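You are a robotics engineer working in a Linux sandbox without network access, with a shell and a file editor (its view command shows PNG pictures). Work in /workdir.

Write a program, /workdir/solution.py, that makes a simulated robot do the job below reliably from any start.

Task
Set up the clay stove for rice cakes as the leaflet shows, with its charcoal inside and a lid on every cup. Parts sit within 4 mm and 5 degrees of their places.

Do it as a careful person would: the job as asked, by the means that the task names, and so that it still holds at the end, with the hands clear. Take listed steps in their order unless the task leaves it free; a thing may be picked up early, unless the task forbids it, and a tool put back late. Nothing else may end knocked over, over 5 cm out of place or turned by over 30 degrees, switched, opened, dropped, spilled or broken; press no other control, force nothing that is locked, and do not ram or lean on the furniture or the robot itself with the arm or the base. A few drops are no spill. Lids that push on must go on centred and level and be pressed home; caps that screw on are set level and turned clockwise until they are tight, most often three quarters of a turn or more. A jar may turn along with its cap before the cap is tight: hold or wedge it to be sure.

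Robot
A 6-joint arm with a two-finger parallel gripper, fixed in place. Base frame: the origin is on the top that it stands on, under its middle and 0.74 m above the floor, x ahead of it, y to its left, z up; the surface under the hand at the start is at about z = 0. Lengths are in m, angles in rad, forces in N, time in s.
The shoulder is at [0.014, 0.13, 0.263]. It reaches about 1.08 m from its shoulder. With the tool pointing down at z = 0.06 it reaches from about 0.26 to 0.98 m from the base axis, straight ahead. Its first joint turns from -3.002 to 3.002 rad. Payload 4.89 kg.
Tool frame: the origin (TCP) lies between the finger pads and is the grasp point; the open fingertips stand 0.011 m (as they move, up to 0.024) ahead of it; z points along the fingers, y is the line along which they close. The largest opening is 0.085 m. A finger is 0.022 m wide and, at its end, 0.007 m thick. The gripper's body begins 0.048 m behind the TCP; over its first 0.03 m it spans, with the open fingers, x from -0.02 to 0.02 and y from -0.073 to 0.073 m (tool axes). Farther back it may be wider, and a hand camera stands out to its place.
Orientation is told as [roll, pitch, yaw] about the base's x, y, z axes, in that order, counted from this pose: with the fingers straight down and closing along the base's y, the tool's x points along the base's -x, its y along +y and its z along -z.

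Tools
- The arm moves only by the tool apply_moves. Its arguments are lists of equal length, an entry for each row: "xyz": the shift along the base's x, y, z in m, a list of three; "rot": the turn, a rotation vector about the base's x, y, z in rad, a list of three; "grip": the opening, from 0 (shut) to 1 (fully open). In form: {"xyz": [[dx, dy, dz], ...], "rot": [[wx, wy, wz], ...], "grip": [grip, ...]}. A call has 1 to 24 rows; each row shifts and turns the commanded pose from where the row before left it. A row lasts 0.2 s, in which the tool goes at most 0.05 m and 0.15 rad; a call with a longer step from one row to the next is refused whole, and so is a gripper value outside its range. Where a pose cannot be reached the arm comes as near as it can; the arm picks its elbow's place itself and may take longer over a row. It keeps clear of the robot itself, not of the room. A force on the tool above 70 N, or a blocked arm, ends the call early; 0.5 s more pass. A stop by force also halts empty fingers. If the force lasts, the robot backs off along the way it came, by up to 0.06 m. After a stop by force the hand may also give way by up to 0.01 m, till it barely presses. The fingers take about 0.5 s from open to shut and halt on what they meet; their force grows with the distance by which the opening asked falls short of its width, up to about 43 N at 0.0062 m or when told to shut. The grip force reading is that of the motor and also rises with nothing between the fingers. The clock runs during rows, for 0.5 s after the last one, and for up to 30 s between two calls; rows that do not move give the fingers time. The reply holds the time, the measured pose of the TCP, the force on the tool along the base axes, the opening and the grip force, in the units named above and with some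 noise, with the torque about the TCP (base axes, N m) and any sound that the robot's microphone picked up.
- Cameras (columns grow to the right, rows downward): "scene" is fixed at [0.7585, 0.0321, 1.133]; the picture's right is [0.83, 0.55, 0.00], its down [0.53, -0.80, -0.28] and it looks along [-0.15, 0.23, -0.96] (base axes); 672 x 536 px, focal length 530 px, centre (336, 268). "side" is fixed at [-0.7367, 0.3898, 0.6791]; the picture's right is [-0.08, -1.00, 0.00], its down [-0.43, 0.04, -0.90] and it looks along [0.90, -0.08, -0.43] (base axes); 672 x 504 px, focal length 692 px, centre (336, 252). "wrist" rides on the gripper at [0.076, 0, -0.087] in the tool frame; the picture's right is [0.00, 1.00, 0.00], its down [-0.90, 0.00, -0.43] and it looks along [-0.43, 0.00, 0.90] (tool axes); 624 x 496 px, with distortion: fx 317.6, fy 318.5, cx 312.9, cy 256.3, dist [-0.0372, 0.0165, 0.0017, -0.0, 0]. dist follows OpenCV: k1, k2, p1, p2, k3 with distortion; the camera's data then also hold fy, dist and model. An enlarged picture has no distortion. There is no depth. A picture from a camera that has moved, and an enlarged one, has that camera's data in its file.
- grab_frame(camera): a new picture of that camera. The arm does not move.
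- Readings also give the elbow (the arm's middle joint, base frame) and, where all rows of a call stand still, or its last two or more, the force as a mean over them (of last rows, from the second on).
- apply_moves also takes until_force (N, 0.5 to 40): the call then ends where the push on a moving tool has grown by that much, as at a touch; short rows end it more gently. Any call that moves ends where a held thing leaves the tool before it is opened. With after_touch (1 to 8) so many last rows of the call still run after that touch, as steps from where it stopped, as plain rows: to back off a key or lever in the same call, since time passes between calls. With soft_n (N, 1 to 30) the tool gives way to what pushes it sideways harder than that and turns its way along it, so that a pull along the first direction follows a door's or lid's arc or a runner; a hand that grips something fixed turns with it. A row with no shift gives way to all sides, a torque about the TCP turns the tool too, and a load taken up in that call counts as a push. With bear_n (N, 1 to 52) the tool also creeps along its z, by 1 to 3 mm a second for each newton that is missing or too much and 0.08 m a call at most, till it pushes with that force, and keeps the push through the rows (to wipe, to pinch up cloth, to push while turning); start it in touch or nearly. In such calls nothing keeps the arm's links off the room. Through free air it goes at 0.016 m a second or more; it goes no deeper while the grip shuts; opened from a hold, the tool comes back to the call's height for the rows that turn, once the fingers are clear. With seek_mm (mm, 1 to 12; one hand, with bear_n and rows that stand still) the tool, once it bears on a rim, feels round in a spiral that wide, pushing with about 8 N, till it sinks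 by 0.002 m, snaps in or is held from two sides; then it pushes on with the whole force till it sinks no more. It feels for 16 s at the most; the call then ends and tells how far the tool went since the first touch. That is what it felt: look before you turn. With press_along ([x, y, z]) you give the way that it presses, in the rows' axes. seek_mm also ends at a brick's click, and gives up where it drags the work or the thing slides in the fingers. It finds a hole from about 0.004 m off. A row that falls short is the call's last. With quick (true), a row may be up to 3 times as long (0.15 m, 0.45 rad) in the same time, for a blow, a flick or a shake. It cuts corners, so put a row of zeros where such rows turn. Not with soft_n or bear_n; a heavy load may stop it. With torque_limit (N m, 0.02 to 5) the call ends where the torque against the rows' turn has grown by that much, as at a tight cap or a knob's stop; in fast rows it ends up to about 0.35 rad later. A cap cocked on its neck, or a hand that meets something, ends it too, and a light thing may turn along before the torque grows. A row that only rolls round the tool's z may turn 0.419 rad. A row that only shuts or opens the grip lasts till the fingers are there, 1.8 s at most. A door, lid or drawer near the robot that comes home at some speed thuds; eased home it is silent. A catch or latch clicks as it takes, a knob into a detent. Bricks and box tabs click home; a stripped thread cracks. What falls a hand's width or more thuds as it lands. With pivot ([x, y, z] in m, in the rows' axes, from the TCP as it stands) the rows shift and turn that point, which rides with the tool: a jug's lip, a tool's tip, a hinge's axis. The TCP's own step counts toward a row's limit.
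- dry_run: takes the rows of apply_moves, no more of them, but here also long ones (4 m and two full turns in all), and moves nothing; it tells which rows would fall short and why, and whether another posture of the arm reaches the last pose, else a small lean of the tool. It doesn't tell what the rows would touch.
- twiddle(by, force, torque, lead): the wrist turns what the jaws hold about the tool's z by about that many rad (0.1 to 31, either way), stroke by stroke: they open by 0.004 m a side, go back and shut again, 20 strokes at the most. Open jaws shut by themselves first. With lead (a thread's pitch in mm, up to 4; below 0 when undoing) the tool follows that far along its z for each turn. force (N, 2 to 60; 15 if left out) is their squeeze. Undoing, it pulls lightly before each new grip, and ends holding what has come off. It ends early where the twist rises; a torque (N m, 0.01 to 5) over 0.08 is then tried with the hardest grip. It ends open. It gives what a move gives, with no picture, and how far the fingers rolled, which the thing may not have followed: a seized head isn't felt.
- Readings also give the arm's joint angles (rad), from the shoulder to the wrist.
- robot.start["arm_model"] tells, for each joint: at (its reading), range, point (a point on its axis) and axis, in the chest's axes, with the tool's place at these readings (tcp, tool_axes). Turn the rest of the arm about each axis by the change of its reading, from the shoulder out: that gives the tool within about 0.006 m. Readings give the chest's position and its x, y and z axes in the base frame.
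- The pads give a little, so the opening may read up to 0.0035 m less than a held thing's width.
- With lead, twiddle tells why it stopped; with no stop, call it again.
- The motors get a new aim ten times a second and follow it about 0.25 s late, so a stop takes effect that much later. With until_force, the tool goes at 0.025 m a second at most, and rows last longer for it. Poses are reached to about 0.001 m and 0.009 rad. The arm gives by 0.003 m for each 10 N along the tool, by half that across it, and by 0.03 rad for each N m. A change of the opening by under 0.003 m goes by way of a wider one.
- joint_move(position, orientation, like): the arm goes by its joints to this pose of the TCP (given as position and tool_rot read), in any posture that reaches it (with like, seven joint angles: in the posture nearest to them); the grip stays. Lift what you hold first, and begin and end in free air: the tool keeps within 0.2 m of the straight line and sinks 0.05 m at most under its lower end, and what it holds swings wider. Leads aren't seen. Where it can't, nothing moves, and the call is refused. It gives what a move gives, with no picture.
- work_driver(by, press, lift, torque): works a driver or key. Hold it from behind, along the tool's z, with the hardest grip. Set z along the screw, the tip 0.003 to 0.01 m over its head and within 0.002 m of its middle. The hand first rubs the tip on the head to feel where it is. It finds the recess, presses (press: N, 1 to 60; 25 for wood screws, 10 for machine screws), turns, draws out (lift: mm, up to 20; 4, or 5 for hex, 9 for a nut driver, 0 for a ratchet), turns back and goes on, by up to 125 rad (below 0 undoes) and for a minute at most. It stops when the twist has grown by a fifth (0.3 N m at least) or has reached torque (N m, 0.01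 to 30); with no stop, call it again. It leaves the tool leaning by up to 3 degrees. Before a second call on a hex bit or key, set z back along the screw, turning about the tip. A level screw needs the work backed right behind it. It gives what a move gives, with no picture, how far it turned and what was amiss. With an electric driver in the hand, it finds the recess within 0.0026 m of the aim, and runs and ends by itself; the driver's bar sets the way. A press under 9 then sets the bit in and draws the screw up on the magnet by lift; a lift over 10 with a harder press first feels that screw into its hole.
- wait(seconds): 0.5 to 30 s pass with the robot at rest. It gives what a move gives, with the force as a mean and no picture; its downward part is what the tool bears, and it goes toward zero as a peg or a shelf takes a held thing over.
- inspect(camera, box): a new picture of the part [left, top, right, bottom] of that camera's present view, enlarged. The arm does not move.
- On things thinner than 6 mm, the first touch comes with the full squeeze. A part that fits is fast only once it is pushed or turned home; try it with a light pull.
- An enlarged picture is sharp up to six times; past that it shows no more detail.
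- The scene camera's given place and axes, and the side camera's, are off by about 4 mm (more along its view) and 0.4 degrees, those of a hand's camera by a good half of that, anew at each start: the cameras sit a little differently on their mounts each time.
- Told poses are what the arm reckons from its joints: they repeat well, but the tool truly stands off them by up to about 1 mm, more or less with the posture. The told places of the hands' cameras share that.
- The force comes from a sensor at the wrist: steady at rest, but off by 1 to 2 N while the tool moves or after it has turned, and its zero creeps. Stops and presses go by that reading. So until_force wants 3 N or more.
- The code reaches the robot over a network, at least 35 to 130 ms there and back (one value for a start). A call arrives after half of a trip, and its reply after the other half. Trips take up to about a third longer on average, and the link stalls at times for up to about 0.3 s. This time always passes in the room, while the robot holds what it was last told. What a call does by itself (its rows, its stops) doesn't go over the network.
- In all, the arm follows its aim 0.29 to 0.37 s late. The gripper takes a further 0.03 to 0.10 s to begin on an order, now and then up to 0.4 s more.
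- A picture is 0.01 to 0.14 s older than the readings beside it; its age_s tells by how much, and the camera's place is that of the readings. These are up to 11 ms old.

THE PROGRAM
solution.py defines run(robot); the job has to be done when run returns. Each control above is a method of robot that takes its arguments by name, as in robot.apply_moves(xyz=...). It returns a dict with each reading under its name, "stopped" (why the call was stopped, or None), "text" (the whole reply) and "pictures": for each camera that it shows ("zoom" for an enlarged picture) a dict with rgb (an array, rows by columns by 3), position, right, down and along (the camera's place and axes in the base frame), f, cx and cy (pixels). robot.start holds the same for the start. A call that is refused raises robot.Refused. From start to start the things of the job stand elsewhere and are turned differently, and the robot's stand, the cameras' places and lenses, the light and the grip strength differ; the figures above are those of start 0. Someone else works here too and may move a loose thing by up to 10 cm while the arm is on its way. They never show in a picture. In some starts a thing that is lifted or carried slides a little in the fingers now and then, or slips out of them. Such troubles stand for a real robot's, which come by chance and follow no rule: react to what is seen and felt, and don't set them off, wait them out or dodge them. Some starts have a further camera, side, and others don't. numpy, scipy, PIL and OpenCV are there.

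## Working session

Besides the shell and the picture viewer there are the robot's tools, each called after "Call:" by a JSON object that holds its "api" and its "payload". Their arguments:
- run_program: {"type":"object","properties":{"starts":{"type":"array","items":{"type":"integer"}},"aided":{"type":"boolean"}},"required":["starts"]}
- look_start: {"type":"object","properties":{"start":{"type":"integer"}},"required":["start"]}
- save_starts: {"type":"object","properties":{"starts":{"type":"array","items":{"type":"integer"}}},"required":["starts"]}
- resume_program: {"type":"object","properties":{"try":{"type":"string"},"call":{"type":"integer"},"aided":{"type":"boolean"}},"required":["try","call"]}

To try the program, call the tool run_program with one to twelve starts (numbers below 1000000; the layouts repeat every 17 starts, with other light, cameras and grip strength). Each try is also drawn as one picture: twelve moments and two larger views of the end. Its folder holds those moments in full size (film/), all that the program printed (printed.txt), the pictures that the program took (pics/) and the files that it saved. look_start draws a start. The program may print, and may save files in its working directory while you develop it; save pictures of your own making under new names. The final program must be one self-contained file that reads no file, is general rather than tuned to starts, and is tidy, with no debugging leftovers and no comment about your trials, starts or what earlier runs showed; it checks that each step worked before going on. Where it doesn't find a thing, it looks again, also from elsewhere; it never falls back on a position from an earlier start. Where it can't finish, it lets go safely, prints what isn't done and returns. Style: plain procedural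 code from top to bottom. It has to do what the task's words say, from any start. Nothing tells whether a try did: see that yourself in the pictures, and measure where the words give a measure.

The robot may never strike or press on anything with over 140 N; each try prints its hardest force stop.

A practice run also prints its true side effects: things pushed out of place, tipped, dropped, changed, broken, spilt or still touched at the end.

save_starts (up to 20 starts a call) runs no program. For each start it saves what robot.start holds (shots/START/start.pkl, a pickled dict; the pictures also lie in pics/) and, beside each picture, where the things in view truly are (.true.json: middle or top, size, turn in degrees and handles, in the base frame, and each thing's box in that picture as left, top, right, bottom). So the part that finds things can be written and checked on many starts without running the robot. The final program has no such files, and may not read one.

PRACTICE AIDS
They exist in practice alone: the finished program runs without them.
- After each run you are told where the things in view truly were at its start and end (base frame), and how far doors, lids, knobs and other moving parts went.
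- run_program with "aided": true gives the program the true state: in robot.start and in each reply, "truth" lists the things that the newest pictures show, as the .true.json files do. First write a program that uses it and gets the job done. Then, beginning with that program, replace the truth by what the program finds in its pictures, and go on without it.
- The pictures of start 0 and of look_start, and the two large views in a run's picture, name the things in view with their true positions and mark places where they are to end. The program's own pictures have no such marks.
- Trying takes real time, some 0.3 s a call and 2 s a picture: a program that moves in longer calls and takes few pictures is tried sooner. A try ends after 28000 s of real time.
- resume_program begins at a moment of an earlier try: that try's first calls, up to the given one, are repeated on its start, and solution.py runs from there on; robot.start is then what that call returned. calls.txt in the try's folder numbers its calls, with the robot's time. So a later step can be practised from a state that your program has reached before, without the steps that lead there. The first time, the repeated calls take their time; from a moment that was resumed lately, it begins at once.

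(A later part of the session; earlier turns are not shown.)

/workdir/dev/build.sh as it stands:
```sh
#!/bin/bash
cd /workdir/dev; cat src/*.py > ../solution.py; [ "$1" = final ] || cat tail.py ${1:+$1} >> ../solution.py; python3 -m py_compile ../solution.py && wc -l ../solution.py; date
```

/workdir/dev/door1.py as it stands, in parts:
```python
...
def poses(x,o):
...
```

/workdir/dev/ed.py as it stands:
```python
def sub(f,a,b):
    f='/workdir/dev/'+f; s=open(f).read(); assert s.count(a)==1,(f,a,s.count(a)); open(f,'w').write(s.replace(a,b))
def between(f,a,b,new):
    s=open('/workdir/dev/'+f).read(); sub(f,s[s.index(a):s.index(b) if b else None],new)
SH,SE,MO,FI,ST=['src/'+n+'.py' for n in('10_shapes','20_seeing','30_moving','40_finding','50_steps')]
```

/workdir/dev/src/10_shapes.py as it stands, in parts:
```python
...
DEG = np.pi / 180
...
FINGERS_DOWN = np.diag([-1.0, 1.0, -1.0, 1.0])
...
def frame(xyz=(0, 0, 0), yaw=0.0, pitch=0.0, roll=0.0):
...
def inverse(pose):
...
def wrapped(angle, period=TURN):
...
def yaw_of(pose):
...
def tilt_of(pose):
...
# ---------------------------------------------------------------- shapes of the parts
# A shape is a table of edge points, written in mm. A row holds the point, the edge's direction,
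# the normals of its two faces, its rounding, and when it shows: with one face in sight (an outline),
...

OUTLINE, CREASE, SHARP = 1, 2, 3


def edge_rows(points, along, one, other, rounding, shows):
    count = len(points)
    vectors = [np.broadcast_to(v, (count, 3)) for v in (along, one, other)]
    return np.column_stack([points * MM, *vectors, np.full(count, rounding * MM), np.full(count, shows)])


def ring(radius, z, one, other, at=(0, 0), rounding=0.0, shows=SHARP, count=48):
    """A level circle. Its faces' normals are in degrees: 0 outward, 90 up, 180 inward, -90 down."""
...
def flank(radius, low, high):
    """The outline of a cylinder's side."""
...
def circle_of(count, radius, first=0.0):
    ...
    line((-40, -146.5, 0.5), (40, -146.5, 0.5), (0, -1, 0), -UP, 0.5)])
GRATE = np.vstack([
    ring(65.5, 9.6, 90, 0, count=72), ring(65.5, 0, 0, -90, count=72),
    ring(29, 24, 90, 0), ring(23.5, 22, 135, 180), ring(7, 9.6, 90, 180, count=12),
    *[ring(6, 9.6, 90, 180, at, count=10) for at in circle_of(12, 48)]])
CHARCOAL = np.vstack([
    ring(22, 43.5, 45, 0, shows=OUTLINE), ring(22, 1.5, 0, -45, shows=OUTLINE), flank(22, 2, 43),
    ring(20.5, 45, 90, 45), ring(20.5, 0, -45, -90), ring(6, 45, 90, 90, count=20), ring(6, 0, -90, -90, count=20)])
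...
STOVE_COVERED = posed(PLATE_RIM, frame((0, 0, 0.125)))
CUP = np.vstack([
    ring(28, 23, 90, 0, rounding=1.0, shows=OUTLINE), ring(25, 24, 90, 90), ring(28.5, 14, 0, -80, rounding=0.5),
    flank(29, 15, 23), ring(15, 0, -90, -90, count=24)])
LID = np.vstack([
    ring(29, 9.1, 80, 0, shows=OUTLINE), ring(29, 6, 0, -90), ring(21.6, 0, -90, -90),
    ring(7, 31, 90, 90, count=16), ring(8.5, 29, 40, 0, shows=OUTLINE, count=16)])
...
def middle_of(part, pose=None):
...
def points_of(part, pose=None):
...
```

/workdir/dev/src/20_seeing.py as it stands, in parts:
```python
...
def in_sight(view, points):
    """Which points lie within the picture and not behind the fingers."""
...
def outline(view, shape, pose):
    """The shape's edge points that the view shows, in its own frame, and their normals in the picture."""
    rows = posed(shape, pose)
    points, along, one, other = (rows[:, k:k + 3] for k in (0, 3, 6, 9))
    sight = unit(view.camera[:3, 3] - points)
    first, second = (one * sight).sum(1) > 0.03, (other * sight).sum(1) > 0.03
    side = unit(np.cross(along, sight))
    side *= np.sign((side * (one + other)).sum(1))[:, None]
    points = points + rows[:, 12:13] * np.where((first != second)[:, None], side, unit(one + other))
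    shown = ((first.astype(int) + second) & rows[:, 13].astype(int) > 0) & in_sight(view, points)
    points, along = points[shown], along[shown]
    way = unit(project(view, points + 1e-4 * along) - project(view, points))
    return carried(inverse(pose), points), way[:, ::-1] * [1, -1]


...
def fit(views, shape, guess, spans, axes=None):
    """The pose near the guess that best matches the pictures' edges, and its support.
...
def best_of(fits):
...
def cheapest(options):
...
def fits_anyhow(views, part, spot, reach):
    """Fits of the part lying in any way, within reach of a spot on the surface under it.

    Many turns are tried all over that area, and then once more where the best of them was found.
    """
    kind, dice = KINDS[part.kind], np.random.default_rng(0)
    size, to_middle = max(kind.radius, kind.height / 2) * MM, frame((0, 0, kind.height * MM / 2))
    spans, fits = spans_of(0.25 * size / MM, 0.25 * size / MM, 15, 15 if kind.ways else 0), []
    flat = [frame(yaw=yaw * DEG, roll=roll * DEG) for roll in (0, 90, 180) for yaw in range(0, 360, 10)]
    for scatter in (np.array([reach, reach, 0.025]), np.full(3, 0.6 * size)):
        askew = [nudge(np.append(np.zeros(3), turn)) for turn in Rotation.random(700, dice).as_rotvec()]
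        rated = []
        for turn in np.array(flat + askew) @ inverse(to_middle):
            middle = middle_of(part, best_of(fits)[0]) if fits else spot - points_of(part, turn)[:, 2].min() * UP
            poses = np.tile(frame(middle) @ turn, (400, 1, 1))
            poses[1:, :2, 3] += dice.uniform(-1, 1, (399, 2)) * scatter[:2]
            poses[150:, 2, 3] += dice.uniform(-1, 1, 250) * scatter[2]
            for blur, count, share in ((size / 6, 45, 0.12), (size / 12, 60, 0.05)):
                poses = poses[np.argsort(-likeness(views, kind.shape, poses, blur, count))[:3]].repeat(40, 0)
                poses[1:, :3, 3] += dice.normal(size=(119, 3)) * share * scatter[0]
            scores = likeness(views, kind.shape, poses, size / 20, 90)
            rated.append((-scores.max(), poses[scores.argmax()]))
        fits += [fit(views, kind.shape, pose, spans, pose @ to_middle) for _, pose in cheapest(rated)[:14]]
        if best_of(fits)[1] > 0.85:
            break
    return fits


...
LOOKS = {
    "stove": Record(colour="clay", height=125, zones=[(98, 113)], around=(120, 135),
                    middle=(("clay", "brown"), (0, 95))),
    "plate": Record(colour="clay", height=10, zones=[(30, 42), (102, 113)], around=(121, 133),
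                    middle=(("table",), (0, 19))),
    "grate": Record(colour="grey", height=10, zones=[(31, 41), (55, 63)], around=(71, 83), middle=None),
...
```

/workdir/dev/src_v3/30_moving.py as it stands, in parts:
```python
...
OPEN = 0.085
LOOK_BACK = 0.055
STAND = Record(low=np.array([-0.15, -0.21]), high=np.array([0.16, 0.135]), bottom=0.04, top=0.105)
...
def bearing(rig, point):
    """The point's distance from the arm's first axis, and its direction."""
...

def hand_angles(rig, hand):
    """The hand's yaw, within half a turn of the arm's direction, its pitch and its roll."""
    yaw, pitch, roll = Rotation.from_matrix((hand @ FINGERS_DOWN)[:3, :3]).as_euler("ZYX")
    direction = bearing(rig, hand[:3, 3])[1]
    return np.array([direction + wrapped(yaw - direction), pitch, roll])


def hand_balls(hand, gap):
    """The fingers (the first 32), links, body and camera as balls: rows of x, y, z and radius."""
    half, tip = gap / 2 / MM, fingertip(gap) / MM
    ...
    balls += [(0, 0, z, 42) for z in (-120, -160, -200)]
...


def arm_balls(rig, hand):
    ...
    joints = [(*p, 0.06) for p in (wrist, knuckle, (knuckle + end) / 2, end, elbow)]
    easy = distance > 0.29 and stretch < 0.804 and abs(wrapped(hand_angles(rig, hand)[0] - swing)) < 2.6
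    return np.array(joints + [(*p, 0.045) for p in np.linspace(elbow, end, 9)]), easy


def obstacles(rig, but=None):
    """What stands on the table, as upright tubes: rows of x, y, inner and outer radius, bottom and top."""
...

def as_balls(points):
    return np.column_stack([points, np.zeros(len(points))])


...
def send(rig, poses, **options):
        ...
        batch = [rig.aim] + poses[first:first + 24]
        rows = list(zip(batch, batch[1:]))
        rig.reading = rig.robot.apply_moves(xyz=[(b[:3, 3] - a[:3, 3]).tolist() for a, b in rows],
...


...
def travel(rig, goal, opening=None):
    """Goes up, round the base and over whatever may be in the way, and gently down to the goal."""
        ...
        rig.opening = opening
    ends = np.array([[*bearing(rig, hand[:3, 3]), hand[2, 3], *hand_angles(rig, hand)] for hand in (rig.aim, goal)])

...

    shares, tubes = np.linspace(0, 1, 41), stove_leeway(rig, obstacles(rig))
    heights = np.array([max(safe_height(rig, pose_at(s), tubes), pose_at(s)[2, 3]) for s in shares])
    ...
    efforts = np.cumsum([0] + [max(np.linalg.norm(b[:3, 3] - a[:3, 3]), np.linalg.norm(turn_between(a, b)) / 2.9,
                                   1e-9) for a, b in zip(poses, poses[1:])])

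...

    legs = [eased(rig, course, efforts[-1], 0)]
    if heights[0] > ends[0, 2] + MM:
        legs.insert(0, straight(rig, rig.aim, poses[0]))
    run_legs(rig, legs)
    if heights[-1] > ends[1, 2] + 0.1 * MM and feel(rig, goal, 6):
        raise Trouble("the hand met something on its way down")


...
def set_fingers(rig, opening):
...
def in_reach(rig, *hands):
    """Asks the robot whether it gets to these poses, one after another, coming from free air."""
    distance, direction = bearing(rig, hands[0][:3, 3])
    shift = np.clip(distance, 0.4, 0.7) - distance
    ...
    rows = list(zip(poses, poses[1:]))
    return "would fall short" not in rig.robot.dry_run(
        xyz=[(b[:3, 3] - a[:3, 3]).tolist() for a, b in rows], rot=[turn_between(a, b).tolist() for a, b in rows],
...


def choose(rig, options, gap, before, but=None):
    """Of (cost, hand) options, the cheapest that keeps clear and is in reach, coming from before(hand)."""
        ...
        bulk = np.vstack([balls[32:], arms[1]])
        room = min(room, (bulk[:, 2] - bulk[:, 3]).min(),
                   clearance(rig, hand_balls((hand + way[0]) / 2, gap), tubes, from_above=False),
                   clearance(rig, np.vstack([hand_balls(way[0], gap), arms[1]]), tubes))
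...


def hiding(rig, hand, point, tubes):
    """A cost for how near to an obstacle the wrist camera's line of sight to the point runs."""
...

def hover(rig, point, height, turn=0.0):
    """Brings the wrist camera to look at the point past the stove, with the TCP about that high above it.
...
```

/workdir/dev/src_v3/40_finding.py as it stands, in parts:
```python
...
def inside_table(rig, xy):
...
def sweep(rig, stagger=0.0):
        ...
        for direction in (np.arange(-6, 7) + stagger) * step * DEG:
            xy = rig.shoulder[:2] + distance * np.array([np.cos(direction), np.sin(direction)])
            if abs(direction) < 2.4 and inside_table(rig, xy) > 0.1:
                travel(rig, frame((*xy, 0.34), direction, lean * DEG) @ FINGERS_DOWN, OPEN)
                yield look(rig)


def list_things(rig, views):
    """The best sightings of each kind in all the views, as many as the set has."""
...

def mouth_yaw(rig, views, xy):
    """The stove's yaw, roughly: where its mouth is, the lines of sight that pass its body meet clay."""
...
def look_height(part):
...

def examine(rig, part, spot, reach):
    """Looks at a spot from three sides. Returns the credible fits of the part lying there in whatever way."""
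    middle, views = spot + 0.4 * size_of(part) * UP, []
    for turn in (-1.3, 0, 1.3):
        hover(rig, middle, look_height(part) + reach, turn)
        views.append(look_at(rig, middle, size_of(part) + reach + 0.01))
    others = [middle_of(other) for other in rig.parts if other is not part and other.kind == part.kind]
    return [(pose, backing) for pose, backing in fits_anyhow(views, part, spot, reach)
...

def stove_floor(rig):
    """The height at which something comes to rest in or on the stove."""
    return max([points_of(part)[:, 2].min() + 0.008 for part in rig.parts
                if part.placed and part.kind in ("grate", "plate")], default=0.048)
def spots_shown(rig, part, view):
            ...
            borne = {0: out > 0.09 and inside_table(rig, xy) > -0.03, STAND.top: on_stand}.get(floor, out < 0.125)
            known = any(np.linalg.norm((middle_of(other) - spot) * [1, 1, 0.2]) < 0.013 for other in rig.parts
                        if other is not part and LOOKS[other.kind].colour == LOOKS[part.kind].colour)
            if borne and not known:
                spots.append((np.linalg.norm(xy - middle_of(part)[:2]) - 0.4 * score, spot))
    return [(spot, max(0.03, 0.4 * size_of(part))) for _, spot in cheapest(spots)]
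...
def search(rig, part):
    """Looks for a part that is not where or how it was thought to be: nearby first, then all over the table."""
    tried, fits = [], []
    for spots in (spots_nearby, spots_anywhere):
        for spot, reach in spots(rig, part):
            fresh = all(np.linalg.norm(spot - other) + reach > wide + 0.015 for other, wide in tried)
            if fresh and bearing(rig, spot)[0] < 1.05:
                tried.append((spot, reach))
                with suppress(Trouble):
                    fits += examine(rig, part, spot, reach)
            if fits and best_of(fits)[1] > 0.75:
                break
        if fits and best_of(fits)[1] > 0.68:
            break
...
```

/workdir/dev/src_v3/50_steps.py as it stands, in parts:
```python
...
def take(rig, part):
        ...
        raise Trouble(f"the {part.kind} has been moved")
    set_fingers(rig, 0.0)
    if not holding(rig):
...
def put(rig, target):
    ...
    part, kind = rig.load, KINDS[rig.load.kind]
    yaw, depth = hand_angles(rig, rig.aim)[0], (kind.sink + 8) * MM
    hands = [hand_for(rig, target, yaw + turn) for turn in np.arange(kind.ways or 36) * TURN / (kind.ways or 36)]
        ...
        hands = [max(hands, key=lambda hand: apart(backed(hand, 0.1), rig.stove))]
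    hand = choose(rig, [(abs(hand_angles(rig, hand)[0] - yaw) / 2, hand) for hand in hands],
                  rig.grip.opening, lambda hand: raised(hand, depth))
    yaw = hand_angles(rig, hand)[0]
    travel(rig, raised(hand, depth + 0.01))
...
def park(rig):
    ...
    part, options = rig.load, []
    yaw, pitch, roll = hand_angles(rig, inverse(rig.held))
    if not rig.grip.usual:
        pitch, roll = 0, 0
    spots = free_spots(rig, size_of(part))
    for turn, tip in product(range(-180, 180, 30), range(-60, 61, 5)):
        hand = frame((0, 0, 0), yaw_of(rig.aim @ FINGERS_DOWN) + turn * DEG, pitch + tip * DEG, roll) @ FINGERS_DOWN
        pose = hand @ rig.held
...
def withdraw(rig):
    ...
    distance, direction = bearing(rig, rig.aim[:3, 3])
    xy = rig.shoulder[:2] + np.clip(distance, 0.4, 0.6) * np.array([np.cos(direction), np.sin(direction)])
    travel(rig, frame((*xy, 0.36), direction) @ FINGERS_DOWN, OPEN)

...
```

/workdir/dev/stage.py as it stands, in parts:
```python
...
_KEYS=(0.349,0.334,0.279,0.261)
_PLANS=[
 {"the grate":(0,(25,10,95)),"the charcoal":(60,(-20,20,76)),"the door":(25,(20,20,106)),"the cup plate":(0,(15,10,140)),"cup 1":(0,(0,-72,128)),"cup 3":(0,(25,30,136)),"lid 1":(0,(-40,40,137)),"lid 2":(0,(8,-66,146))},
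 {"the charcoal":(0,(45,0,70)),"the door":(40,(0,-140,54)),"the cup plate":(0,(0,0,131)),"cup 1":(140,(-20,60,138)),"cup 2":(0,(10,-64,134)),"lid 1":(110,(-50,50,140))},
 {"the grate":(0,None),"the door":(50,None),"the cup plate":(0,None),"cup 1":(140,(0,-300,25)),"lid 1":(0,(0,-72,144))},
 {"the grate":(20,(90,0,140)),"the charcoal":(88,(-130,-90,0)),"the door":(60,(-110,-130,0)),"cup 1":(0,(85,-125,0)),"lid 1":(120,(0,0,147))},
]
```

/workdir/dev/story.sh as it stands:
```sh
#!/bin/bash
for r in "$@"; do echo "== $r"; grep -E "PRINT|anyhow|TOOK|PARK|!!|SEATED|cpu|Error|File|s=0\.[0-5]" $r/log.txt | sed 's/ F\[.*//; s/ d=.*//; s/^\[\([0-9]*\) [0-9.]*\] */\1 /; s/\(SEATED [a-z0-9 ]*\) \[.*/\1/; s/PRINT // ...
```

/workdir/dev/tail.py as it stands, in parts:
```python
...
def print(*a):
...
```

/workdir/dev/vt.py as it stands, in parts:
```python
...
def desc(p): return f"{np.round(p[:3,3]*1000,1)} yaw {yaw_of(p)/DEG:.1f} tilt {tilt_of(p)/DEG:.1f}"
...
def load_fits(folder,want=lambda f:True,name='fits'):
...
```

```bash
cd /workdir/dev; python3 - <<'E'
from ed import *
sub(SH,"OUTLINE, CREASE, SHARP = 1, 2, 3","NEVER, OUTLINE, CREASE, SHARP = range(4)")
between(SH,"CUP = np.vstack","LID = np","""CUP = np.vstack([
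    ring(28, 23, 90, 0, rounding=1.0, shows=OUTLINE), ring(25, 24, 90, 90), ring(28.5, 14, 0, -80, rounding=0.5),
    flank(29, 15, 23), ring(25, 14, -10, -90, shows=CREASE), ring(12, 12, -36, -90, rounding=12, shows=OUTLINE),
    ring(15, 0, -90, -90, shows=NEVER, count=24)])
""")
# travel in polar coordinates
between(MO,"def hand_angles","def hand_balls",'''def polar(rig, hand):
    """The hand's bearing and height and, counted from the arm's direction, its two leans and its twist."""
    distance, direction = bearing(rig, hand[:3, 3])
    angles = Rotation.from_matrix((frame(yaw=-direction) @ hand @ FINGERS_DOWN)[:3, :3]).as_euler("XYZ")
    return np.array([distance, direction, hand[2, 3], *angles])


def hand_at(rig, distance, direction, height, sideways=0.0, outward=0.0, twist=0.0):
    place = frame((*rig.shoulder[:2], height), direction) @ frame((distance, 0, 0), roll=sideways)
    return place @ frame(pitch=outward) @ frame(yaw=twist) @ FINGERS_DOWN


def hand_yaw(rig, hand):
    """The hand's yaw, within half a turn of the arm's direction."""
    direction = bearing(rig, hand[:3, 3])[1]
    return direction + wrapped(yaw_of(hand @ FINGERS_DOWN) - direction)


''')
sub(MO,"abs(wrapped(hand_angles(rig, hand)[0] - swing)) < 2.6","abs(wrapped(hand_yaw(rig, hand) - swing)) < 2.6")
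between(MO,"    ends = np.array([[*bearing","    shares, tubes = np.linspace",'''    start, end = polar(rig, rig.aim), polar(rig, goal)

    def pose_at(share, height=None):
        distance, direction, z, *angles = start + share * (end - start)
        return hand_at(rig, distance, direction, z if height is None else height, *angles)

''')
sub(MO,"ends[0, 2]","start[2]"); sub(MO,"ends[1, 2]","end[2]")
between(MO,"    distance, direction = bearing(rig, hands[0][:3, 3])","    return \"would fall short\"",'''    distance, direction, height, *angles = polar(rig, hands[0])
    near = hand_at(rig, np.clip(distance, 0.4, 0.7), direction, height + 0.08, *angles)
    distance, direction, _, *angles = (polar(rig, rig.aim) + polar(rig, near)) / 2
    midway = hand_at(rig, np.clip(distance, 0.45, 0.65), direction, 0.25, *angles)
    rows = list(pairwise([rig.aim, midway, near, *hands]))
''')
sub(MO,"rows = list(zip(batch, batch[1:]))","rows = list(pairwise(batch))")
sub(MO,"for a, b in zip(poses, poses[1:])])","for a, b in pairwise(poses)])")
sub(MO,"""        room = min(room, (bulk[:, 2] - bulk[:, 3]).min(),
""","""        room = min(room, (bulk[:, 2] - bulk[:, 3]).min(), wall_clearance(rig, np.vstack([balls, *arms])),
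""")
sub(MO,"def as_balls",'''def wall_clearance(rig, balls):
    """The least room to the table's far edges, beyond which the walls are."""
    return (rig.table.max((0, 1)) - 0.015 - balls[:, :2] - balls[:, 3:]).min()


def as_balls''')
between(MO,"def hover",None,'''def hover(rig, point, height, turn=0.0, slant=0.0):
    """Brings the wrist camera to look at the point past the stove, with the TCP about that high above it.

    The turn is that of the hand from the arm's direction; the slant, in degrees, makes the view more oblique.
    """
    yaw, tubes, options = bearing(rig, point)[1] + turn, obstacles(rig), []
    for extra, lean, rise in product(range(-180, 180, 30), (0, 12, -12, 24, -24, 36, -36), (0, 0.08, 0.16)):
        hand = frame(point, yaw + extra * DEG, lean * DEG) @ frame((0.01, 0, height + rise)) @ FINGERS_DOWN
        options.append((abs(extra) / 60 + abs(lean + slant) / 20 + 12 * rise + hiding(rig, hand, point, tubes), hand))
    travel(rig, choose(rig, options, OPEN, lambda hand: hand), OPEN)
''')
sub(FI,"""            xy = rig.shoulder[:2] + distance * np.array([np.cos(direction), np.sin(direction)])
            if abs(direction) < 2.4 and inside_table(rig, xy) > 0.1:
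                travel(rig, frame((*xy, 0.34), direction, lean * DEG) @ FINGERS_DOWN, OPEN)
""","""            hand = hand_at(rig, distance, direction, 0.34, outward=lean * DEG)
            if abs(direction) < 2.4 and inside_table(rig, hand[:2, 3]) > 0.1:
                travel(rig, hand, OPEN)
""")
sub(FI,"look_height(part) + reach, turn)","look_height(part) + reach, turn, slant)")
sub(FI,"for turn in (-1.3, 0, 1.3):","for turn, slant in ((-1.3, 36), (0, 12), (1.3, 36)):")
between(FI,"    others = [middle_of(other) for other in rig.parts if other is not part and other.kind","def stove_floor",'''    fits = []
    for pose, backing in fits_anyhow(views, part, spot, reach):
        lowest = points_of(part, pose)[:, 2].min()
        if backing > 0.55 and lowest > -0.003 and not taken(rig, part, middle_of(part, pose), 0.008):
            fits.append((pose, backing - 2 * min(abs(lowest - spot[2]), 0.015)))
    return fits


''')
sub(FI,"def examine(",'''def taken(rig, part, point, depth):
    """Whether another part of this one's colour has its middle at the point, to within that depth."""
    return any(np.linalg.norm((middle_of(other) - point) / (0.02, 0.02, depth)) < 1 for other in rig.parts
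               if other is not part and LOOKS[other.kind].colour == LOOKS[part.kind].colour)


def examine(''')
between(FI,"            known = any(np.linalg.norm((middle_of(other) - spot)","                spots.append((np.linalg","            if borne and not taken(rig, part, spot, 0.07):\n")
s=open(FI).read(); a=s.index("def list_things"); b=s.index("def mouth_yaw"); open(FI,'w').write(s[:a]+s[a:b].replace("taken","claimed")+s[b:])
sub(FI,"return max([points_of(part)[:, 2].min() + 0.008 for","return max([points_of(part)[:, 2].min() + 0.01 for")
sub(ST,"hand_angles(rig, rig.aim)[0], (kind","hand_yaw(rig, rig.aim), (kind")
sub(ST,"abs(hand_angles(rig, hand)[0] - yaw)","abs(hand_yaw(rig, hand) - yaw)")
sub(ST,"yaw = hand_angles(rig, hand)[0]","yaw = hand_yaw(rig, hand)")
sub(ST,"""    yaw, pitch, roll = hand_angles(rig, inverse(rig.held))
    if not rig.grip.usual:
        pitch, roll = 0, 0
""","""    pitch, roll = 0, 0
    if rig.grip.usual:
        _, pitch, roll = Rotation.from_matrix((inverse(rig.held) @ FINGERS_DOWN)[:3, :3]).as_euler("ZYX")
""")
sub(ST,"""    xy = rig.shoulder[:2] + np.clip(distance, 0.4, 0.6) * np.array([np.cos(direction), np.sin(direction)])
    travel(rig, frame((*xy, 0.36), direction) @ FINGERS_DOWN, OPEN)""","""    travel(rig, hand_at(rig, np.clip(distance, 0.4, 0.6), direction, 0.36), OPEN)""")
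E
grep -n hand_angles src/*; cat > t10.py <<'E'
from vt import *
import multiprocessing as mp
J=[('016_start12',c) for c in (359,378,398,606)]+[('016_start8',c) for c in (267,435,460,683,537)]+[('016_start3',c) for c in (507,571)]
def job(a):
    f=load_fits('/workdir/runs/'+a[0],lambda f:f['call']==a[1],'any')[0]; t=time.time()
    R=fits_anyhow(f['views'],Record(kind=f['kind'],pose=None),f['spot'],f['reach']); p,s=best_of(R)
    return f"{f['run']} {a[1]} {f['kind']} old {best_of(f['fits'])[1]:.2f} new {s:.2f} other way {max([x[1] for x in R if x[0][2,2]*p[2,2]<0],default=0):.2f} {desc(p)} {time.time()-t:.0f}s"
with mp.Pool(2) as P:
    for l in P.imap(job,J): print(l,flush=True)
E
OMP_NUM_THREADS=1 OPENBLAS_NUM_THREADS=1 timeout 570 python3 t10.py
```

```text
016_start12 359 cup old 0.77 new 0.90 other way 0.00 [559.5  17.1  24. ] yaw -10.0 tilt 179.4 12s
016_start12 378 cup old 0.93 new 0.96 other way 0.00 [559.7  16.8  22.9] yaw 120.0 tilt 179.2 11s
016_start12 398 cup old 0.97 new 0.97 other way 0.96 [813.4 195.8  -0.1] yaw 130.0 tilt 1.0 12s
016_start12 606 cup old 0.97 new 0.97 other way 0.00 [909.1 248.1  -0.1] yaw -30.0 tilt 0.6 12s
016_start8 267 cup old 0.71 new 0.86 other way 0.00 [495.4 408.9 159.3] yaw -60.0 tilt 179.7 12s
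016_start8 435 cup old 0.78 new 0.89 other way 0.00 [495.3 408.9 159.2] yaw -150.0 tilt 179.5 12s
016_start8 460 cup old 0.97 new 0.98 other way 0.00 [533.3 284.7 159.8] yaw -30.0 tilt 179.7 11s
016_start8 683 cup old 0.94 new 0.97 other way 0.00 [238.  335.6  23.5] yaw -130.0 tilt 177.6 12s
016_start8 537 cup old 1.00 new 1.00 other way 0.00 [656.4 150.9  -0.4] yaw -70.0 tilt 0.7 12s
016_start3 507 cup old 1.00 new 1.00 other way 1.00 [524.8 291.9 121.9] yaw -70.0 tilt 0.5 12s
016_start3 571 cup old 1.00 new 0.98 other way 0.96 [560.  413.1 128.4] yaw -72.5 tilt 25.5 11s
```

```bash
cd /workdir/dev; python3 - <<'E'
from ed import *
between(SH,"# A shape is a table","def edge_rows",'''# A shape is a table of edge points, written in mm. A row holds the point, the edge's direction, the normals
# of its two faces, its rounding, and when it shows: a bit each for none, one, the other or both faces in sight.

NEVER, FROM_OTHER, OUTLINE, CREASE, SHARP = 0b0000, 0b0100, 0b0110, 0b1000, 0b1110


''')
sub(SH,"ring(12, 12, -36, -90, rounding=12, shows=OUTLINE)","ring(12, 12, -36, -90, rounding=12, shows=FROM_OTHER)")
sub(SE,"shown = ((first.astype(int) + second) & rows[:, 13].astype(int) > 0) & in_sight(view, points)","shown = (rows[:, 13].astype(int) & (1 << (first + 2 * second)) > 0) & in_sight(view, points)")
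sub(SE,"""        fits += [fit(views, kind.shape, pose, spans, pose @ to_middle) for _, pose in cheapest(rated)[:14]]
""","""        for upright in (True, False):
            guesses = [pose for _, pose in cheapest(rated) if (pose[2, 2] > 0) == upright][:9]
            fits += [fit(views, kind.shape, pose, spans, pose @ to_middle) for pose in guesses]
""")
sub(FI,"fits.append((pose, backing - 2 * min(abs(lowest - spot[2]), 0.015)))","fits.append((pose, backing - 2 * np.clip(lowest - spot[2], 0, 0.015) - 0.005 * tilt_of(pose)))")
sub(FI,"if fits and best_of(fits)[1] > 0.68:","if fits and best_of(fits)[1] > 0.66:")
s=open('stage.py').read()
s=s[:s.index('_PLANS=')]+'''_PLANS=[
 {"cup 1":(140,(0,-300,25)),"cup 2":(140,(0,-72,138)),"cup 3":(0,(3,0,128)),"lid 1":(100,(160,-10,2))},
 {"the door":(40,(0,-152,58)),"cup 1":(140,(-20,60,138)),"cup 2":(0,(10,-64,134)),"lid 1":(110,(-50,50,140))},
 {"the grate":(0,(-215,20,12)),"the cup plate":(25,(-150,0,60)),"cup 1":(0,(200,-30,18)),"lid 1":(0,(230,100,20))},
 {"the grate":(25,(-135,0,110)),"the cup plate":(0,(-70,0,141)),"cup 1":(0,(176,120,31))},
]
'''
open('stage.py','w').write(s)
E
OMP_NUM_THREADS=1 OPENBLAS_NUM_THREADS=1 timeout 570 python3 t10.py; ./build.sh stage.py
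```

```text
016_start12 359 cup old 0.77 new 0.90 other way 0.76 [559.5  17.1  24. ] yaw -10.0 tilt 179.4 12s
016_start12 378 cup old 0.93 new 0.96 other way 0.93 [559.7  16.8  22.9] yaw 120.0 tilt 179.2 11s
016_start12 398 cup old 0.97 new 0.97 other way 0.96 [813.4 195.8  -0.1] yaw 130.0 tilt 1.0 12s
016_start12 606 cup old 0.97 new 0.97 other way 0.81 [909.1 248.1  -0.1] yaw 150.0 tilt 0.6 12s
016_start8 267 cup old 0.71 new 0.86 other way 0.70 [495.4 408.9 159.3] yaw -60.0 tilt 179.7 12s
016_start8 435 cup old 0.78 new 0.89 other way 0.78 [495.3 408.9 159.2] yaw -150.0 tilt 179.5 11s
016_start8 460 cup old 0.97 new 0.98 other way 0.97 [533.3 284.7 159.8] yaw -30.0 tilt 179.7 11s
016_start8 683 cup old 0.94 new 0.97 other way 0.94 [238.  335.6  23.3] yaw -60.0 tilt 177.7 11s
016_start8 537 cup old 1.00 new 1.00 other way 0.98 [656.4 150.9  -0.4] yaw -70.0 tilt 0.7 11s
016_start3 507 cup old 1.00 new 1.00 other way 1.00 [524.8 291.9 121.9] yaw -70.0 tilt 0.5 10s
016_start3 571 cup old 1.00 new 1.00 other way 0.96 [560.  413.1 128.4] yaw -72.5 tilt 25.5 10s
1719 ../solution.py
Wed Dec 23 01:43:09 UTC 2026
```

Call:
{"api": "run_program", "payload": {"starts": [3,8,12,2], "aided": true}}

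```text
start 3: the program ran to its end; ended at 911 s after 501 calls; force stops 0; side effects: none; picture: runs/017_start3/film.png
truly, at the start (base frame, m): clay stove middle [0.524, 0.349, 0.07], turned 0.0 degrees; fire grate middle [0.126, 0.225, 0.012], turned -33.0 degrees; charcoal briquette middle [0.329, 0.158, 0.023], turned -36.0 degrees; cup plate middle [0.235, 0.38, 0.006], turned 11.0 degrees; clay cup middle [0.709, 0.173, 0.012], turned -8.0 degrees; clay lid middle [0.708, 0.377, 0.016], turned -3.0 degrees; clay cup middle [0.805, 0.18, 0.012], turned 50.0 degrees; clay lid middle [0.81, 0.375, 0.016], turned 25.0 degrees; clay cup middle [0.951, 0.193, 0.012], turned 60.0 degrees; clay lid middle [0.9, 0.375, 0.016], turned 50.0 degrees; clay cup middle [0.697, 0.268, 0.012], turned 117.0 degrees; clay lid middle [0.699, 0.468, 0.016], turned 75.0 degrees; clay cup middle [0.802, 0.282, 0.012], turned 161.0 degrees; clay lid middle [0.81, 0.49, 0.016], turned 95.0 degrees; clay cup middle [0.923, 0.285, 0.012], turned -171.0 degrees; clay lid middle [0.921, 0.491, 0.016], turned 146.0 degrees
truly, at the end (base frame, m): clay stove middle [0.524, 0.349, 0.07], turned 0.0 degrees; fire grate middle [0.523, 0.364, 0.062], turned -30.0 degrees; charcoal briquette middle [0.523, 0.365, 0.083], turned -45.0 degrees; cup plate middle [0.525, 0.364, 0.131], turned 0.0 degrees; clay cup middle [0.525, 0.364, 0.134], turned -43.0 degrees; clay lid middle [0.525, 0.364, 0.156], turned 21.0 degrees; clay cup middle [0.593, 0.343, 0.134], turned 9.0 degrees; clay lid middle [0.81, 0.375, 0.016], turned 25.0 degrees; clay cup middle [0.951, 0.193, 0.012], turned 60.0 degrees; clay lid middle [0.9, 0.375, 0.016], turned 50.0 degrees;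 clay cup middle [0.525, 0.292, 0.134], turned -81.0 degrees; clay lid middle [0.525, 0.293, 0.156], turned 75.0 degrees; clay cup middle [0.802, 0.282, 0.012], turned 161.0 degrees; clay lid middle [0.81, 0.49, 0.016], turned 95.0 degrees; clay cup middle [0.923, 0.285, 0.012], turned -171.0 degrees; clay lid middle [0.921, 0.491, 0.016], turned 146.0 degrees
The stove is set up.

start 8: the program ran to its end; ended at 1360 s after 652 calls; force stops 0; side effects: none; picture: runs/017_start8/film.png
truly, at the start (base frame, m): clay stove middle [0.52, 0.334, 0.07], turned 2.0 degrees; fire grate middle [0.099, 0.274, 0.012], turned -36.0 degrees; charcoal briquette middle [0.355, 0.201, 0.023], turned -11.0 degrees; cup plate middle [0.265, 0.361, 0.006], turned 2.0 degrees; clay cup middle [0.659, 0.143, 0.012], turned -2.0 degrees; clay lid middle [0.717, 0.374, 0.016], turned 2.0 degrees; clay cup middle [0.743, 0.093, 0.012], turned 26.0 degrees; clay lid middle [0.81, 0.375, 0.016], turned 25.0 degrees; clay cup middle [0.926, 0.169, 0.012], turned 72.0 degrees; clay lid middle [0.9, 0.375, 0.016], turned 50.0 degrees; clay cup middle [0.712, 0.27, 0.012], turned 126.0 degrees; clay lid middle [0.723, 0.467, 0.016], turned 71.0 degrees; clay cup middle [0.808, 0.225, 0.012], turned -180.0 degrees; clay lid middle [0.81, 0.465, 0.016], turned 100.0 degrees; clay cup middle [0.926, 0.273, 0.012], turned -143.0 degrees; clay lid middle [0.901, 0.554, 0.016], turned 140.0 degrees
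truly, at the end (base frame, m): clay stove middle [0.52, 0.334, 0.07], turned 2.0 degrees; fire grate middle [0.521, 0.35, 0.062], turned -28.0 degrees; charcoal briquette middle [0.521, 0.35, 0.083], turned -16.0 degrees; cup plate middle [0.519, 0.351, 0.131], turned 2.0 degrees; clay cup middle [0.519, 0.351, 0.134], turned 21.0 degrees; clay lid middle [0.472, 0.403, 0.132], turned -1.0 degrees; clay cup middle [0.521, 0.28, 0.134], turned -162.0 degrees; clay lid middle [0.521, 0.28, 0.156], turned 25.0 degrees; clay cup middle [0.926, 0.169, 0.012], turned 72.0 degrees; clay lid middle [0.9, 0.375, 0.016], turned 50.0 degrees; clay cup middle [0.589, 0.331, 0.134], turned 141.0 degrees; clay lid middle [0.519, 0.352, 0.156], turned 71.0 degrees; clay cup middle [0.808, 0.225, 0.012], turned -180.0 degrees; clay lid middle [0.81, 0.465, 0.016], turned 100.0 degrees; clay cup middle [0.926, 0.273, 0.012], turned -143.0 degrees; clay lid middle [0.901, 0.554, 0.016], turned 140.0 degrees
The stove is set up.

start 12: the program ran to its end; ended at 829 s after 446 calls; force stops 0; side effects: none; picture: runs/017_start12/film.png
truly, at the start (base frame, m): clay stove middle [0.541, 0.279, 0.07], turned 1.0 degrees; fire grate middle [0.108, 0.282, 0.012], turned -17.0 degrees; charcoal briquette middle [0.235, 0.187, 0.023], turned -19.0 degrees; cup plate middle [0.268, 0.368, 0.006], turned -10.0 degrees; clay cup middle [0.71, 0.113, 0.012], turned -6.0 degrees; clay lid middle [0.719, 0.38, 0.016], turned -1.0 degrees; clay cup middle [0.814, 0.196, 0.012], turned 19.0 degrees; clay lid middle [0.81, 0.375, 0.016], turned 25.0 degrees; clay cup middle [0.909, 0.102, 0.012], turned 55.0 degrees; clay lid middle [0.9, 0.375, 0.016], turned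 50.0 degrees; clay cup middle [0.711, 0.234, 0.012], turned 99.0 degrees; clay lid middle [0.669, 0.47, 0.016], turned 74.0 degrees; clay cup middle [0.812, 0.283, 0.012], turned 164.0 degrees; clay lid middle [0.793, 0.471, 0.016], turned 79.0 degrees; clay cup middle [0.909, 0.247, 0.012], turned -141.0 degrees; clay lid middle [0.897, 0.473, 0.016], turned 113.0 degrees
truly, at the end (base frame, m): clay stove middle [0.541, 0.279, 0.07], turned 1.0 degrees; fire grate middle [0.54, 0.295, 0.062], turned -29.0 degrees; charcoal briquette middle [0.541, 0.295, 0.083], turned -19.0 degrees; cup plate middle [0.541, 0.295, 0.131], turned -72.0 degrees; clay cup middle [0.541, 0.295, 0.134], turned 7.0 degrees; clay lid middle [0.541, 0.296, 0.156], turned -1.0 degrees; clay cup middle [0.609, 0.273, 0.134], turned 18.0 degrees; clay lid middle [0.818, 0.37, 0.016], turned 25.0 degrees; clay cup middle [0.909, 0.102, 0.012], turned 55.0 degrees; clay lid middle [0.9, 0.375, 0.016], turned 50.0 degrees; clay cup middle [0.541, 0.223, 0.134], turned 109.0 degrees; clay lid middle [0.542, 0.224, 0.156], turned 70.0 degrees; clay cup middle [0.812, 0.283, 0.012], turned 164.0 degrees; clay lid middle [0.793, 0.471, 0.016], turned 79.0 degrees; clay cup middle [0.909, 0.247, 0.012], turned -141.0 degrees; clay lid middle [0.897, 0.473, 0.016], turned 113.0 degrees
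The stove is set up.

start 2: the program ran to its end; ended at 806 s after 334 calls; force stops 4, the hardest at 70 N; side effects: none; picture: runs/017_start2/film.png
truly, at the start (base frame, m): clay stove middle [0.542, 0.261, 0.07], turned -3.0 degrees; fire grate middle [0.129, 0.207, 0.012], turned -4.0 degrees; charcoal briquette middle [0.267, 0.204, 0.023], turned 1.0 degrees; cup plate middle [0.263, 0.365, 0.006], turned 2.0 degrees; clay cup middle [0.72, 0.195, 0.012], turned 0.0 degrees; clay lid middle [0.724, 0.373, 0.016], turned 2.0 degrees; clay cup middle [0.807, 0.09, 0.012], turned 41.0 degrees; clay lid middle [0.81, 0.375, 0.016], turned 25.0 degrees; clay cup middle [0.941, 0.19, 0.012], turned 56.0 degrees; clay lid middle [0.9, 0.375, 0.016], turned 50.0 degrees; clay cup middle [0.72, 0.285, 0.012], turned 120.0 degrees; clay lid middle [0.705, 0.465, 0.016], turned 68.0 degrees; clay cup middle [0.81, 0.285, 0.012], turned 160.0 degrees; clay lid middle [0.798, 0.468, 0.016], turned 81.0 degrees; clay cup middle [0.797, 0.189, 0.012], turned -173.0 degrees; clay lid middle [0.838, 0.555, 0.016], turned 96.0 degrees
truly, at the end (base frame, m): clay stove middle [0.542, 0.261, 0.07], turned -3.0 degrees; fire grate middle [0.32, 0.274, 0.023], turned -177.0 degrees; charcoal briquette middle [0.267, 0.202, 0.023], turned -2.0 degrees; cup plate middle [0.265, 0.364, 0.006], turned 3.0 degrees; clay cup middle [0.72, 0.195, 0.012], turned 0.0 degrees; clay lid middle [0.724, 0.373, 0.016], turned 2.0 degrees; clay cup middle [0.807, 0.09, 0.012], turned 41.0 degrees; clay lid middle [0.81, 0.375, 0.016], turned 25.0 degrees; clay cup middle [0.941, 0.19, 0.012], turned 56.0 degrees; clay lid middle [0.9, 0.375, 0.016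], turned 50.0 degrees; clay cup middle [0.72, 0.285, 0.012], turned 120.0 degrees; clay lid middle [0.705, 0.465, 0.016], turned 68.0 degrees; clay cup middle [0.81, 0.285, 0.012], turned 160.0 degrees; clay lid middle [0.798, 0.468, 0.016], turned 81.0 degrees; clay cup middle [0.797, 0.189, 0.012], turned -173.0 degrees; clay lid middle [0.838, 0.555, 0.016], turned 96.0 degrees
Stopping: the grate does not get into its place.
Not in place: the grate, the charcoal, the door, the cup plate, cup 1, cup 2, cup 3, lid 1, lid 2.
```

```bash
cd /workdir; dev/story.sh runs/017_* | grep -v "^[0-9]* SEATED\|laid aside" | sed 's/ ypr//; s/, /,/g; s/fit //' | cut -c1-110; python3 dev/montage.py /tmp/a.png 1 1200 $(ls runs/017_start2/*anyhow* | head -2)
```

```text
== runs/017_start12
62 TOOK grate  [107,283,31] [83,6,0]
68 LAID grate [326,312,10] yaw -16 tilt 0.2
82 anyhow GRATE s=0.92 [326,313,11] yaw 162 tilt 0.3
101 TOOK grate  [327,312,42] [52,-0,0]
119 TOOK charcoal  [237,188,43] [50,12,-0]
142 TOOK door  [357,151,80] [113,-7,-0]
160 TOOK plate  [299,351,25] [61,-0,-0]
166 LAID plate [393,293,120] yaw -56 tilt 23.8
185 anyhow PLATE s=0.33 [541,294,112] yaw 145 tilt 1.1
195 anyhow PLATE s=0.92 [343,279,66] yaw 24 tilt 35.0
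223 TOOK plate  [334,310,95] [-18,-31,15]
240 TOOK cup  [710,113,34] [10,0,0]
246 LAID cup [741,267,20] yaw 14 tilt 0.3
261 anyhow CUP s=0.86 [737,265,4] yaw -95 tilt 16.0
288 TOOK cup  [742,273,36] [33,14,-6]
306 TOOK cup  [707,228,35] [30,6,0]
324 TOOK cup  [813,196,34] [30,0,-0]
342 TOOK lid  [719,380,39] [70,0,-0]
348 LAID lid [769,397,15] yaw -0 tilt 0.0
363 anyhow LID s=0.84 [769,398,5] yaw 63 tilt 13.1
396 TOOK lid  [761,403,43] [33,-5,-11]
413 TOOK lid  [669,470,39] [30,0,0]
446 The stove is set up.
446 cpu 189
== runs/017_start2
62 TOOK grate  [131,212,32] [75,17,-0]
68 LAID grate [408,280,161] yaw -5 tilt 24.9
84 anyhow GRATE s=0.60 [304,285,25] yaw -1 tilt 1.0
98 anyhow GRATE s=0.67 [304,285,25] yaw 58 tilt 0.7
115 anyhow GRATE s=0.35 [543,279,55] yaw -72 tilt 177.9
130 anyhow GRATE s=0.35 [294,176,47] yaw -91 tilt 143.6
168 !! apply_moves [0.3043,0.2853,0.0592] [0,0,0] ['stopped in row 1: the force on the tool passed its limit a
169 Trouble with the grate: the fingers missed the grate.
185 measure GRATE s=0.18 [308,281,28] yaw -5 tilt 7.5
199 anyhow GRATE s=0.70 [312,277,25] yaw 2 tilt 0.4
215 anyhow GRATE s=0.37 [543,279,58] yaw 111 tilt 174.1
225 anyhow GRATE s=0.71 [312,277,25] yaw 92 tilt 0.5
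232 !! apply_moves [0.3113,0.277,0.0599] [-2,-1,-0] ['stopped in row 1: the force on the tool passed its limit
233 Trouble with the grate: the fingers missed the grate.
252 Trouble with the grate: the fingers missed the grate.
271 Trouble with the grate: the fingers missed the grate.
289 !! apply_moves [0.3123,0.2818,0.059] [0,-0,0] ['stopped in row 1: the force on the tool passed its limit a
290 Trouble with the grate: the fingers missed the grate.
314 Trouble with the grate: the fingers missed the grate.
332 !! apply_moves [0.3217,0.2752,0.0563] [-0,0,-0] ['stopped in row 1: the force on the tool passed its limit
333 Trouble with the grate: the fingers missed the grate.
333 Stopping: the grate does not get into its place.
334 Not in place: the grate,the charcoal,the door,the cup plate,cup 1,cup 2,cup 3,lid 1,lid 2.
334 cpu 334
== runs/017_start3
59 TOOK grate  [126,229,32] [77,17,0]
82 TOOK charcoal  [243,180,43] [50,12,0]
105 TOOK door  [478,130,80] [-71,-6,-0]
125 TOOK plate  [270,375,25] [82,-0,0]
143 TOOK cup FALLEN [708,163,24] [-90,60,0]
151 LAID cup [519,57,57] yaw -45 tilt 123.2
166 anyhow CUP s=0.94 [547,86,23] yaw -100 tilt 179.7
191 TOOK cup FALLEN [554,84,24] [-10,35,-0]
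199 PARKED [546,51,67] [-10,-55,0]
210 TOOK cup  [567,50,34] [10,0,0]
229 TOOK cup FALLEN [699,258,24] [-75,60,-0]
237 LAID cup [528,299,170] yaw 161 tilt 138.3
249 anyhow CUP s=0.88 [530,300,160] yaw 17 tilt 135.5
275 TOOK cup FALLEN [517,281,161] [60,-57,-3]
284 PARKED [715,231,52] [60,59,-0]
293 TOOK cup  [686,180,34] [11,0,-0]
310 TOOK cup  [805,179,34] [10,0,0]
316 LAID cup [527,364,140] yaw -45 tilt 0.5
328 anyhow CUP s=0.99 [530,361,138] yaw -4 tilt 13.1
353 TOOK cup  [525,364,173] [-23,-7,-0]
372 TOOK lid FALLEN [710,367,20] [-75,60,-0]
382 LAID lid [671,363,29] yaw -117 tilt 99.3
401 anyhow LID s=0.87 [686,323,26] yaw 133 tilt 135.0
434 TOOK lid FALLEN [697,330,30] [34,33,3]
442 PARKED [663,170,65] [34,-49,0]
451 TOOK lid  [705,198,39] [15,0,-0]
468 TOOK lid  [698,468,39] [69,0,-0]
501 The stove is set up.
501 cpu 136
== runs/017_start8
59 TOOK grate  [99,274,31] [83,6,-0]
78 TOOK charcoal  [355,199,42] [30,0,-0]
101 TOOK door  [477,83,80] [59,-7,0]
107 LAID door [535,216,55] yaw 149 tilt 40.7
121 anyhow DOOR s=0.90 [479,201,61] yaw 171 tilt 154.5
144 Trouble with the door: the fingers met something on their way to the door.
167 TOOK door  [475,169,27] [81,-48,0]
175 PARKED [621,-36,69] [-98,60,0]
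180 measure DOOR s=0.35 [640,30,-5] yaw -10 tilt 0.0
193 anyhow DOOR s=0.97 [625,-18,3] yaw 170 tilt 87.6
200 TOOK door  [636,49,26] [80,43,-0]
227 TOOK plate  [299,350,25] [73,-0,0]
244 TOOK cup FALLEN [666,150,32] [45,60,-0]
252 LAID cup [506,408,171] yaw -126 tilt 138.5
265 anyhow CUP s=0.77 [494,408,159] yaw -70 tilt 179.9
275 anyhow CUP s=0.38 [448,321,109] yaw 19 tilt 7.0
285 anyhow CUP s=0.36 [515,346,109] yaw 52 tilt 7.2
301 anyhow CUP s=0.87 [495,408,159] yaw -130 tilt 179.8
324 TOOK cup FALLEN [499,418,156] [64,60,-0]
333 PARKED [225,386,67] [5,-50,-0]
346 TOOK cup  [256,389,34] [60,-0,0]
363 TOOK cup  [743,92,34] [10,-0,-0]
365 !! apply_moves [0.5843,0.2556,0.1961] [-0,-0,-0] ['heard: thud','stopped in row 19: the held thing left th
365 Trouble with cup 2: stopped in row 19: the held thing left the tool; the commanded pose is now the measure
386 anyhow CUP s=0.98 [661,225,-0] yaw -30 tilt 0.4
413 TOOK cup  [661,225,34] [10,0,0]
431 TOOK cup  [727,275,34] [20,-0,-0]
451 TOOK lid FALLEN [716,363,20] [-90,60,-0]
458 LAID lid [469,383,165] yaw 0 tilt 110.9
473 anyhow LID s=0.76 [472,401,146] yaw -69 tilt 169.2
490 anyhow LID s=0.84 [472,401,146] yaw -92 tilt 169.4
521 TOOK lid FALLEN [470,399,159] [42,-7,-1]
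523 !! apply_moves [0.4705,0.3999,0.1792] [-0,0,0] ['stopped in row 3: the held thing left the tool; the comma
523 Trouble with lid 1: stopped in row 3: the held thing left the tool; the commanded pose is now the measured
537 anyhow LID s=0.79 [471,403,146] yaw 70 tilt 169.6
568 Trouble with lid 1: the fingers missed the lid.
601 TOOK lid  [722,466,39] [40,0,-0]
619 TOOK lid  [810,374,39] [30,0,0]
652 The stove is set up.
652 cpu 360
```

View /tmp/a.png

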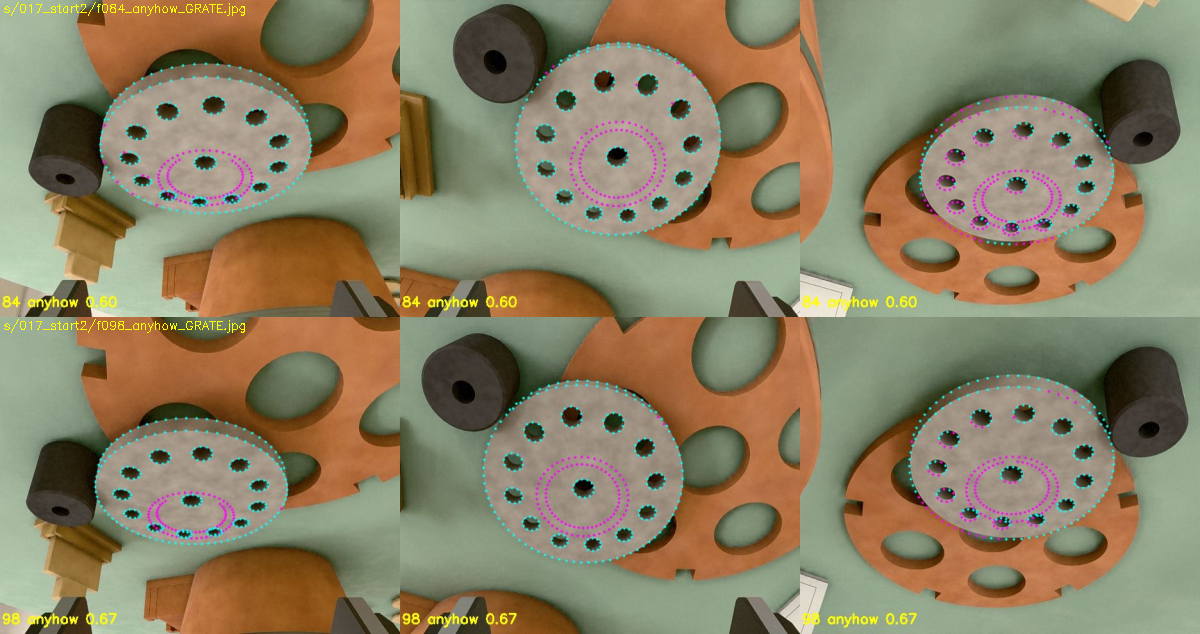

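```bash
cd /workdir/dev; python3 - <<'E'
from ed import *
between(SH,"GRATE = np.vstack","CHARCOAL = np","""GRATE = np.vstack([
    ring(65.5, 9.6, 90, 0, count=72), ring(65.5, 0, 0, -90, count=72),
    ring(29, 24, 90, 0), ring(23.5, 22, 135, 180), ring(7, 9.6, 90, 180, count=12),
    *[ring(6, 9.6, 90, 90, at, count=10) for at in circle_of(12, 48)],
    *[ring(6, 0, -90, -90, at, count=10) for at in circle_of(12, 48)]])
""")
sub(SH,"ring(29, 24, 90, 0), ring(23.5, 22, 135, 180), ring(7, 9.6, 90, 180, count=12)","ring(29, 24, 90, 90), ring(23.5, 22, 135, 135), ring(7, 9.6, 90, 90, count=12)")
sub(ST,"set_fingers(rig, 0.0)","set_fingers(rig, max(0.0, rig.grip.width - SQUEEZE))")
sub(MO,"LOOK_BACK = 0.055","SQUEEZE = 0.011\nLOOK_BACK = 0.055")
E
sed -i "s/^J=.*/J=[('017_start2',c) for c in (84,98,199)]+[('017_start12',82),('016_start3',78)]/" t10.py; OMP_NUM_THREADS=1 OPENBLAS_NUM_THREADS=1 timeout 570 python3 t10.py; ./build.sh
```

```text
017_start2 84 grate old 0.60 new 0.79 other way 0.60 [304.9 284.4  34.1] yaw 57.9 tilt 179.6 44s
017_start2 98 grate old 0.67 new 0.91 other way 0.67 [304.4 285.1  34.7] yaw -2.0 tilt 179.3 19s
017_start2 199 grate old 0.70 new 0.93 other way 0.70 [312.6 277.3  34.8] yaw 122.4 tilt 179.6 19s
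017_start12 82 grate old 0.92 new 0.92 other way 0.91 [326.9 313.   11.4] yaw 162.6 tilt 0.3 16s
016_start3 78 grate old 0.93 new 0.93 other way 0.89 [533.6 369.2  61.4] yaw 87.9 tilt 14.3 16s
1689 ../solution.py
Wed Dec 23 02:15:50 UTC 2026
```

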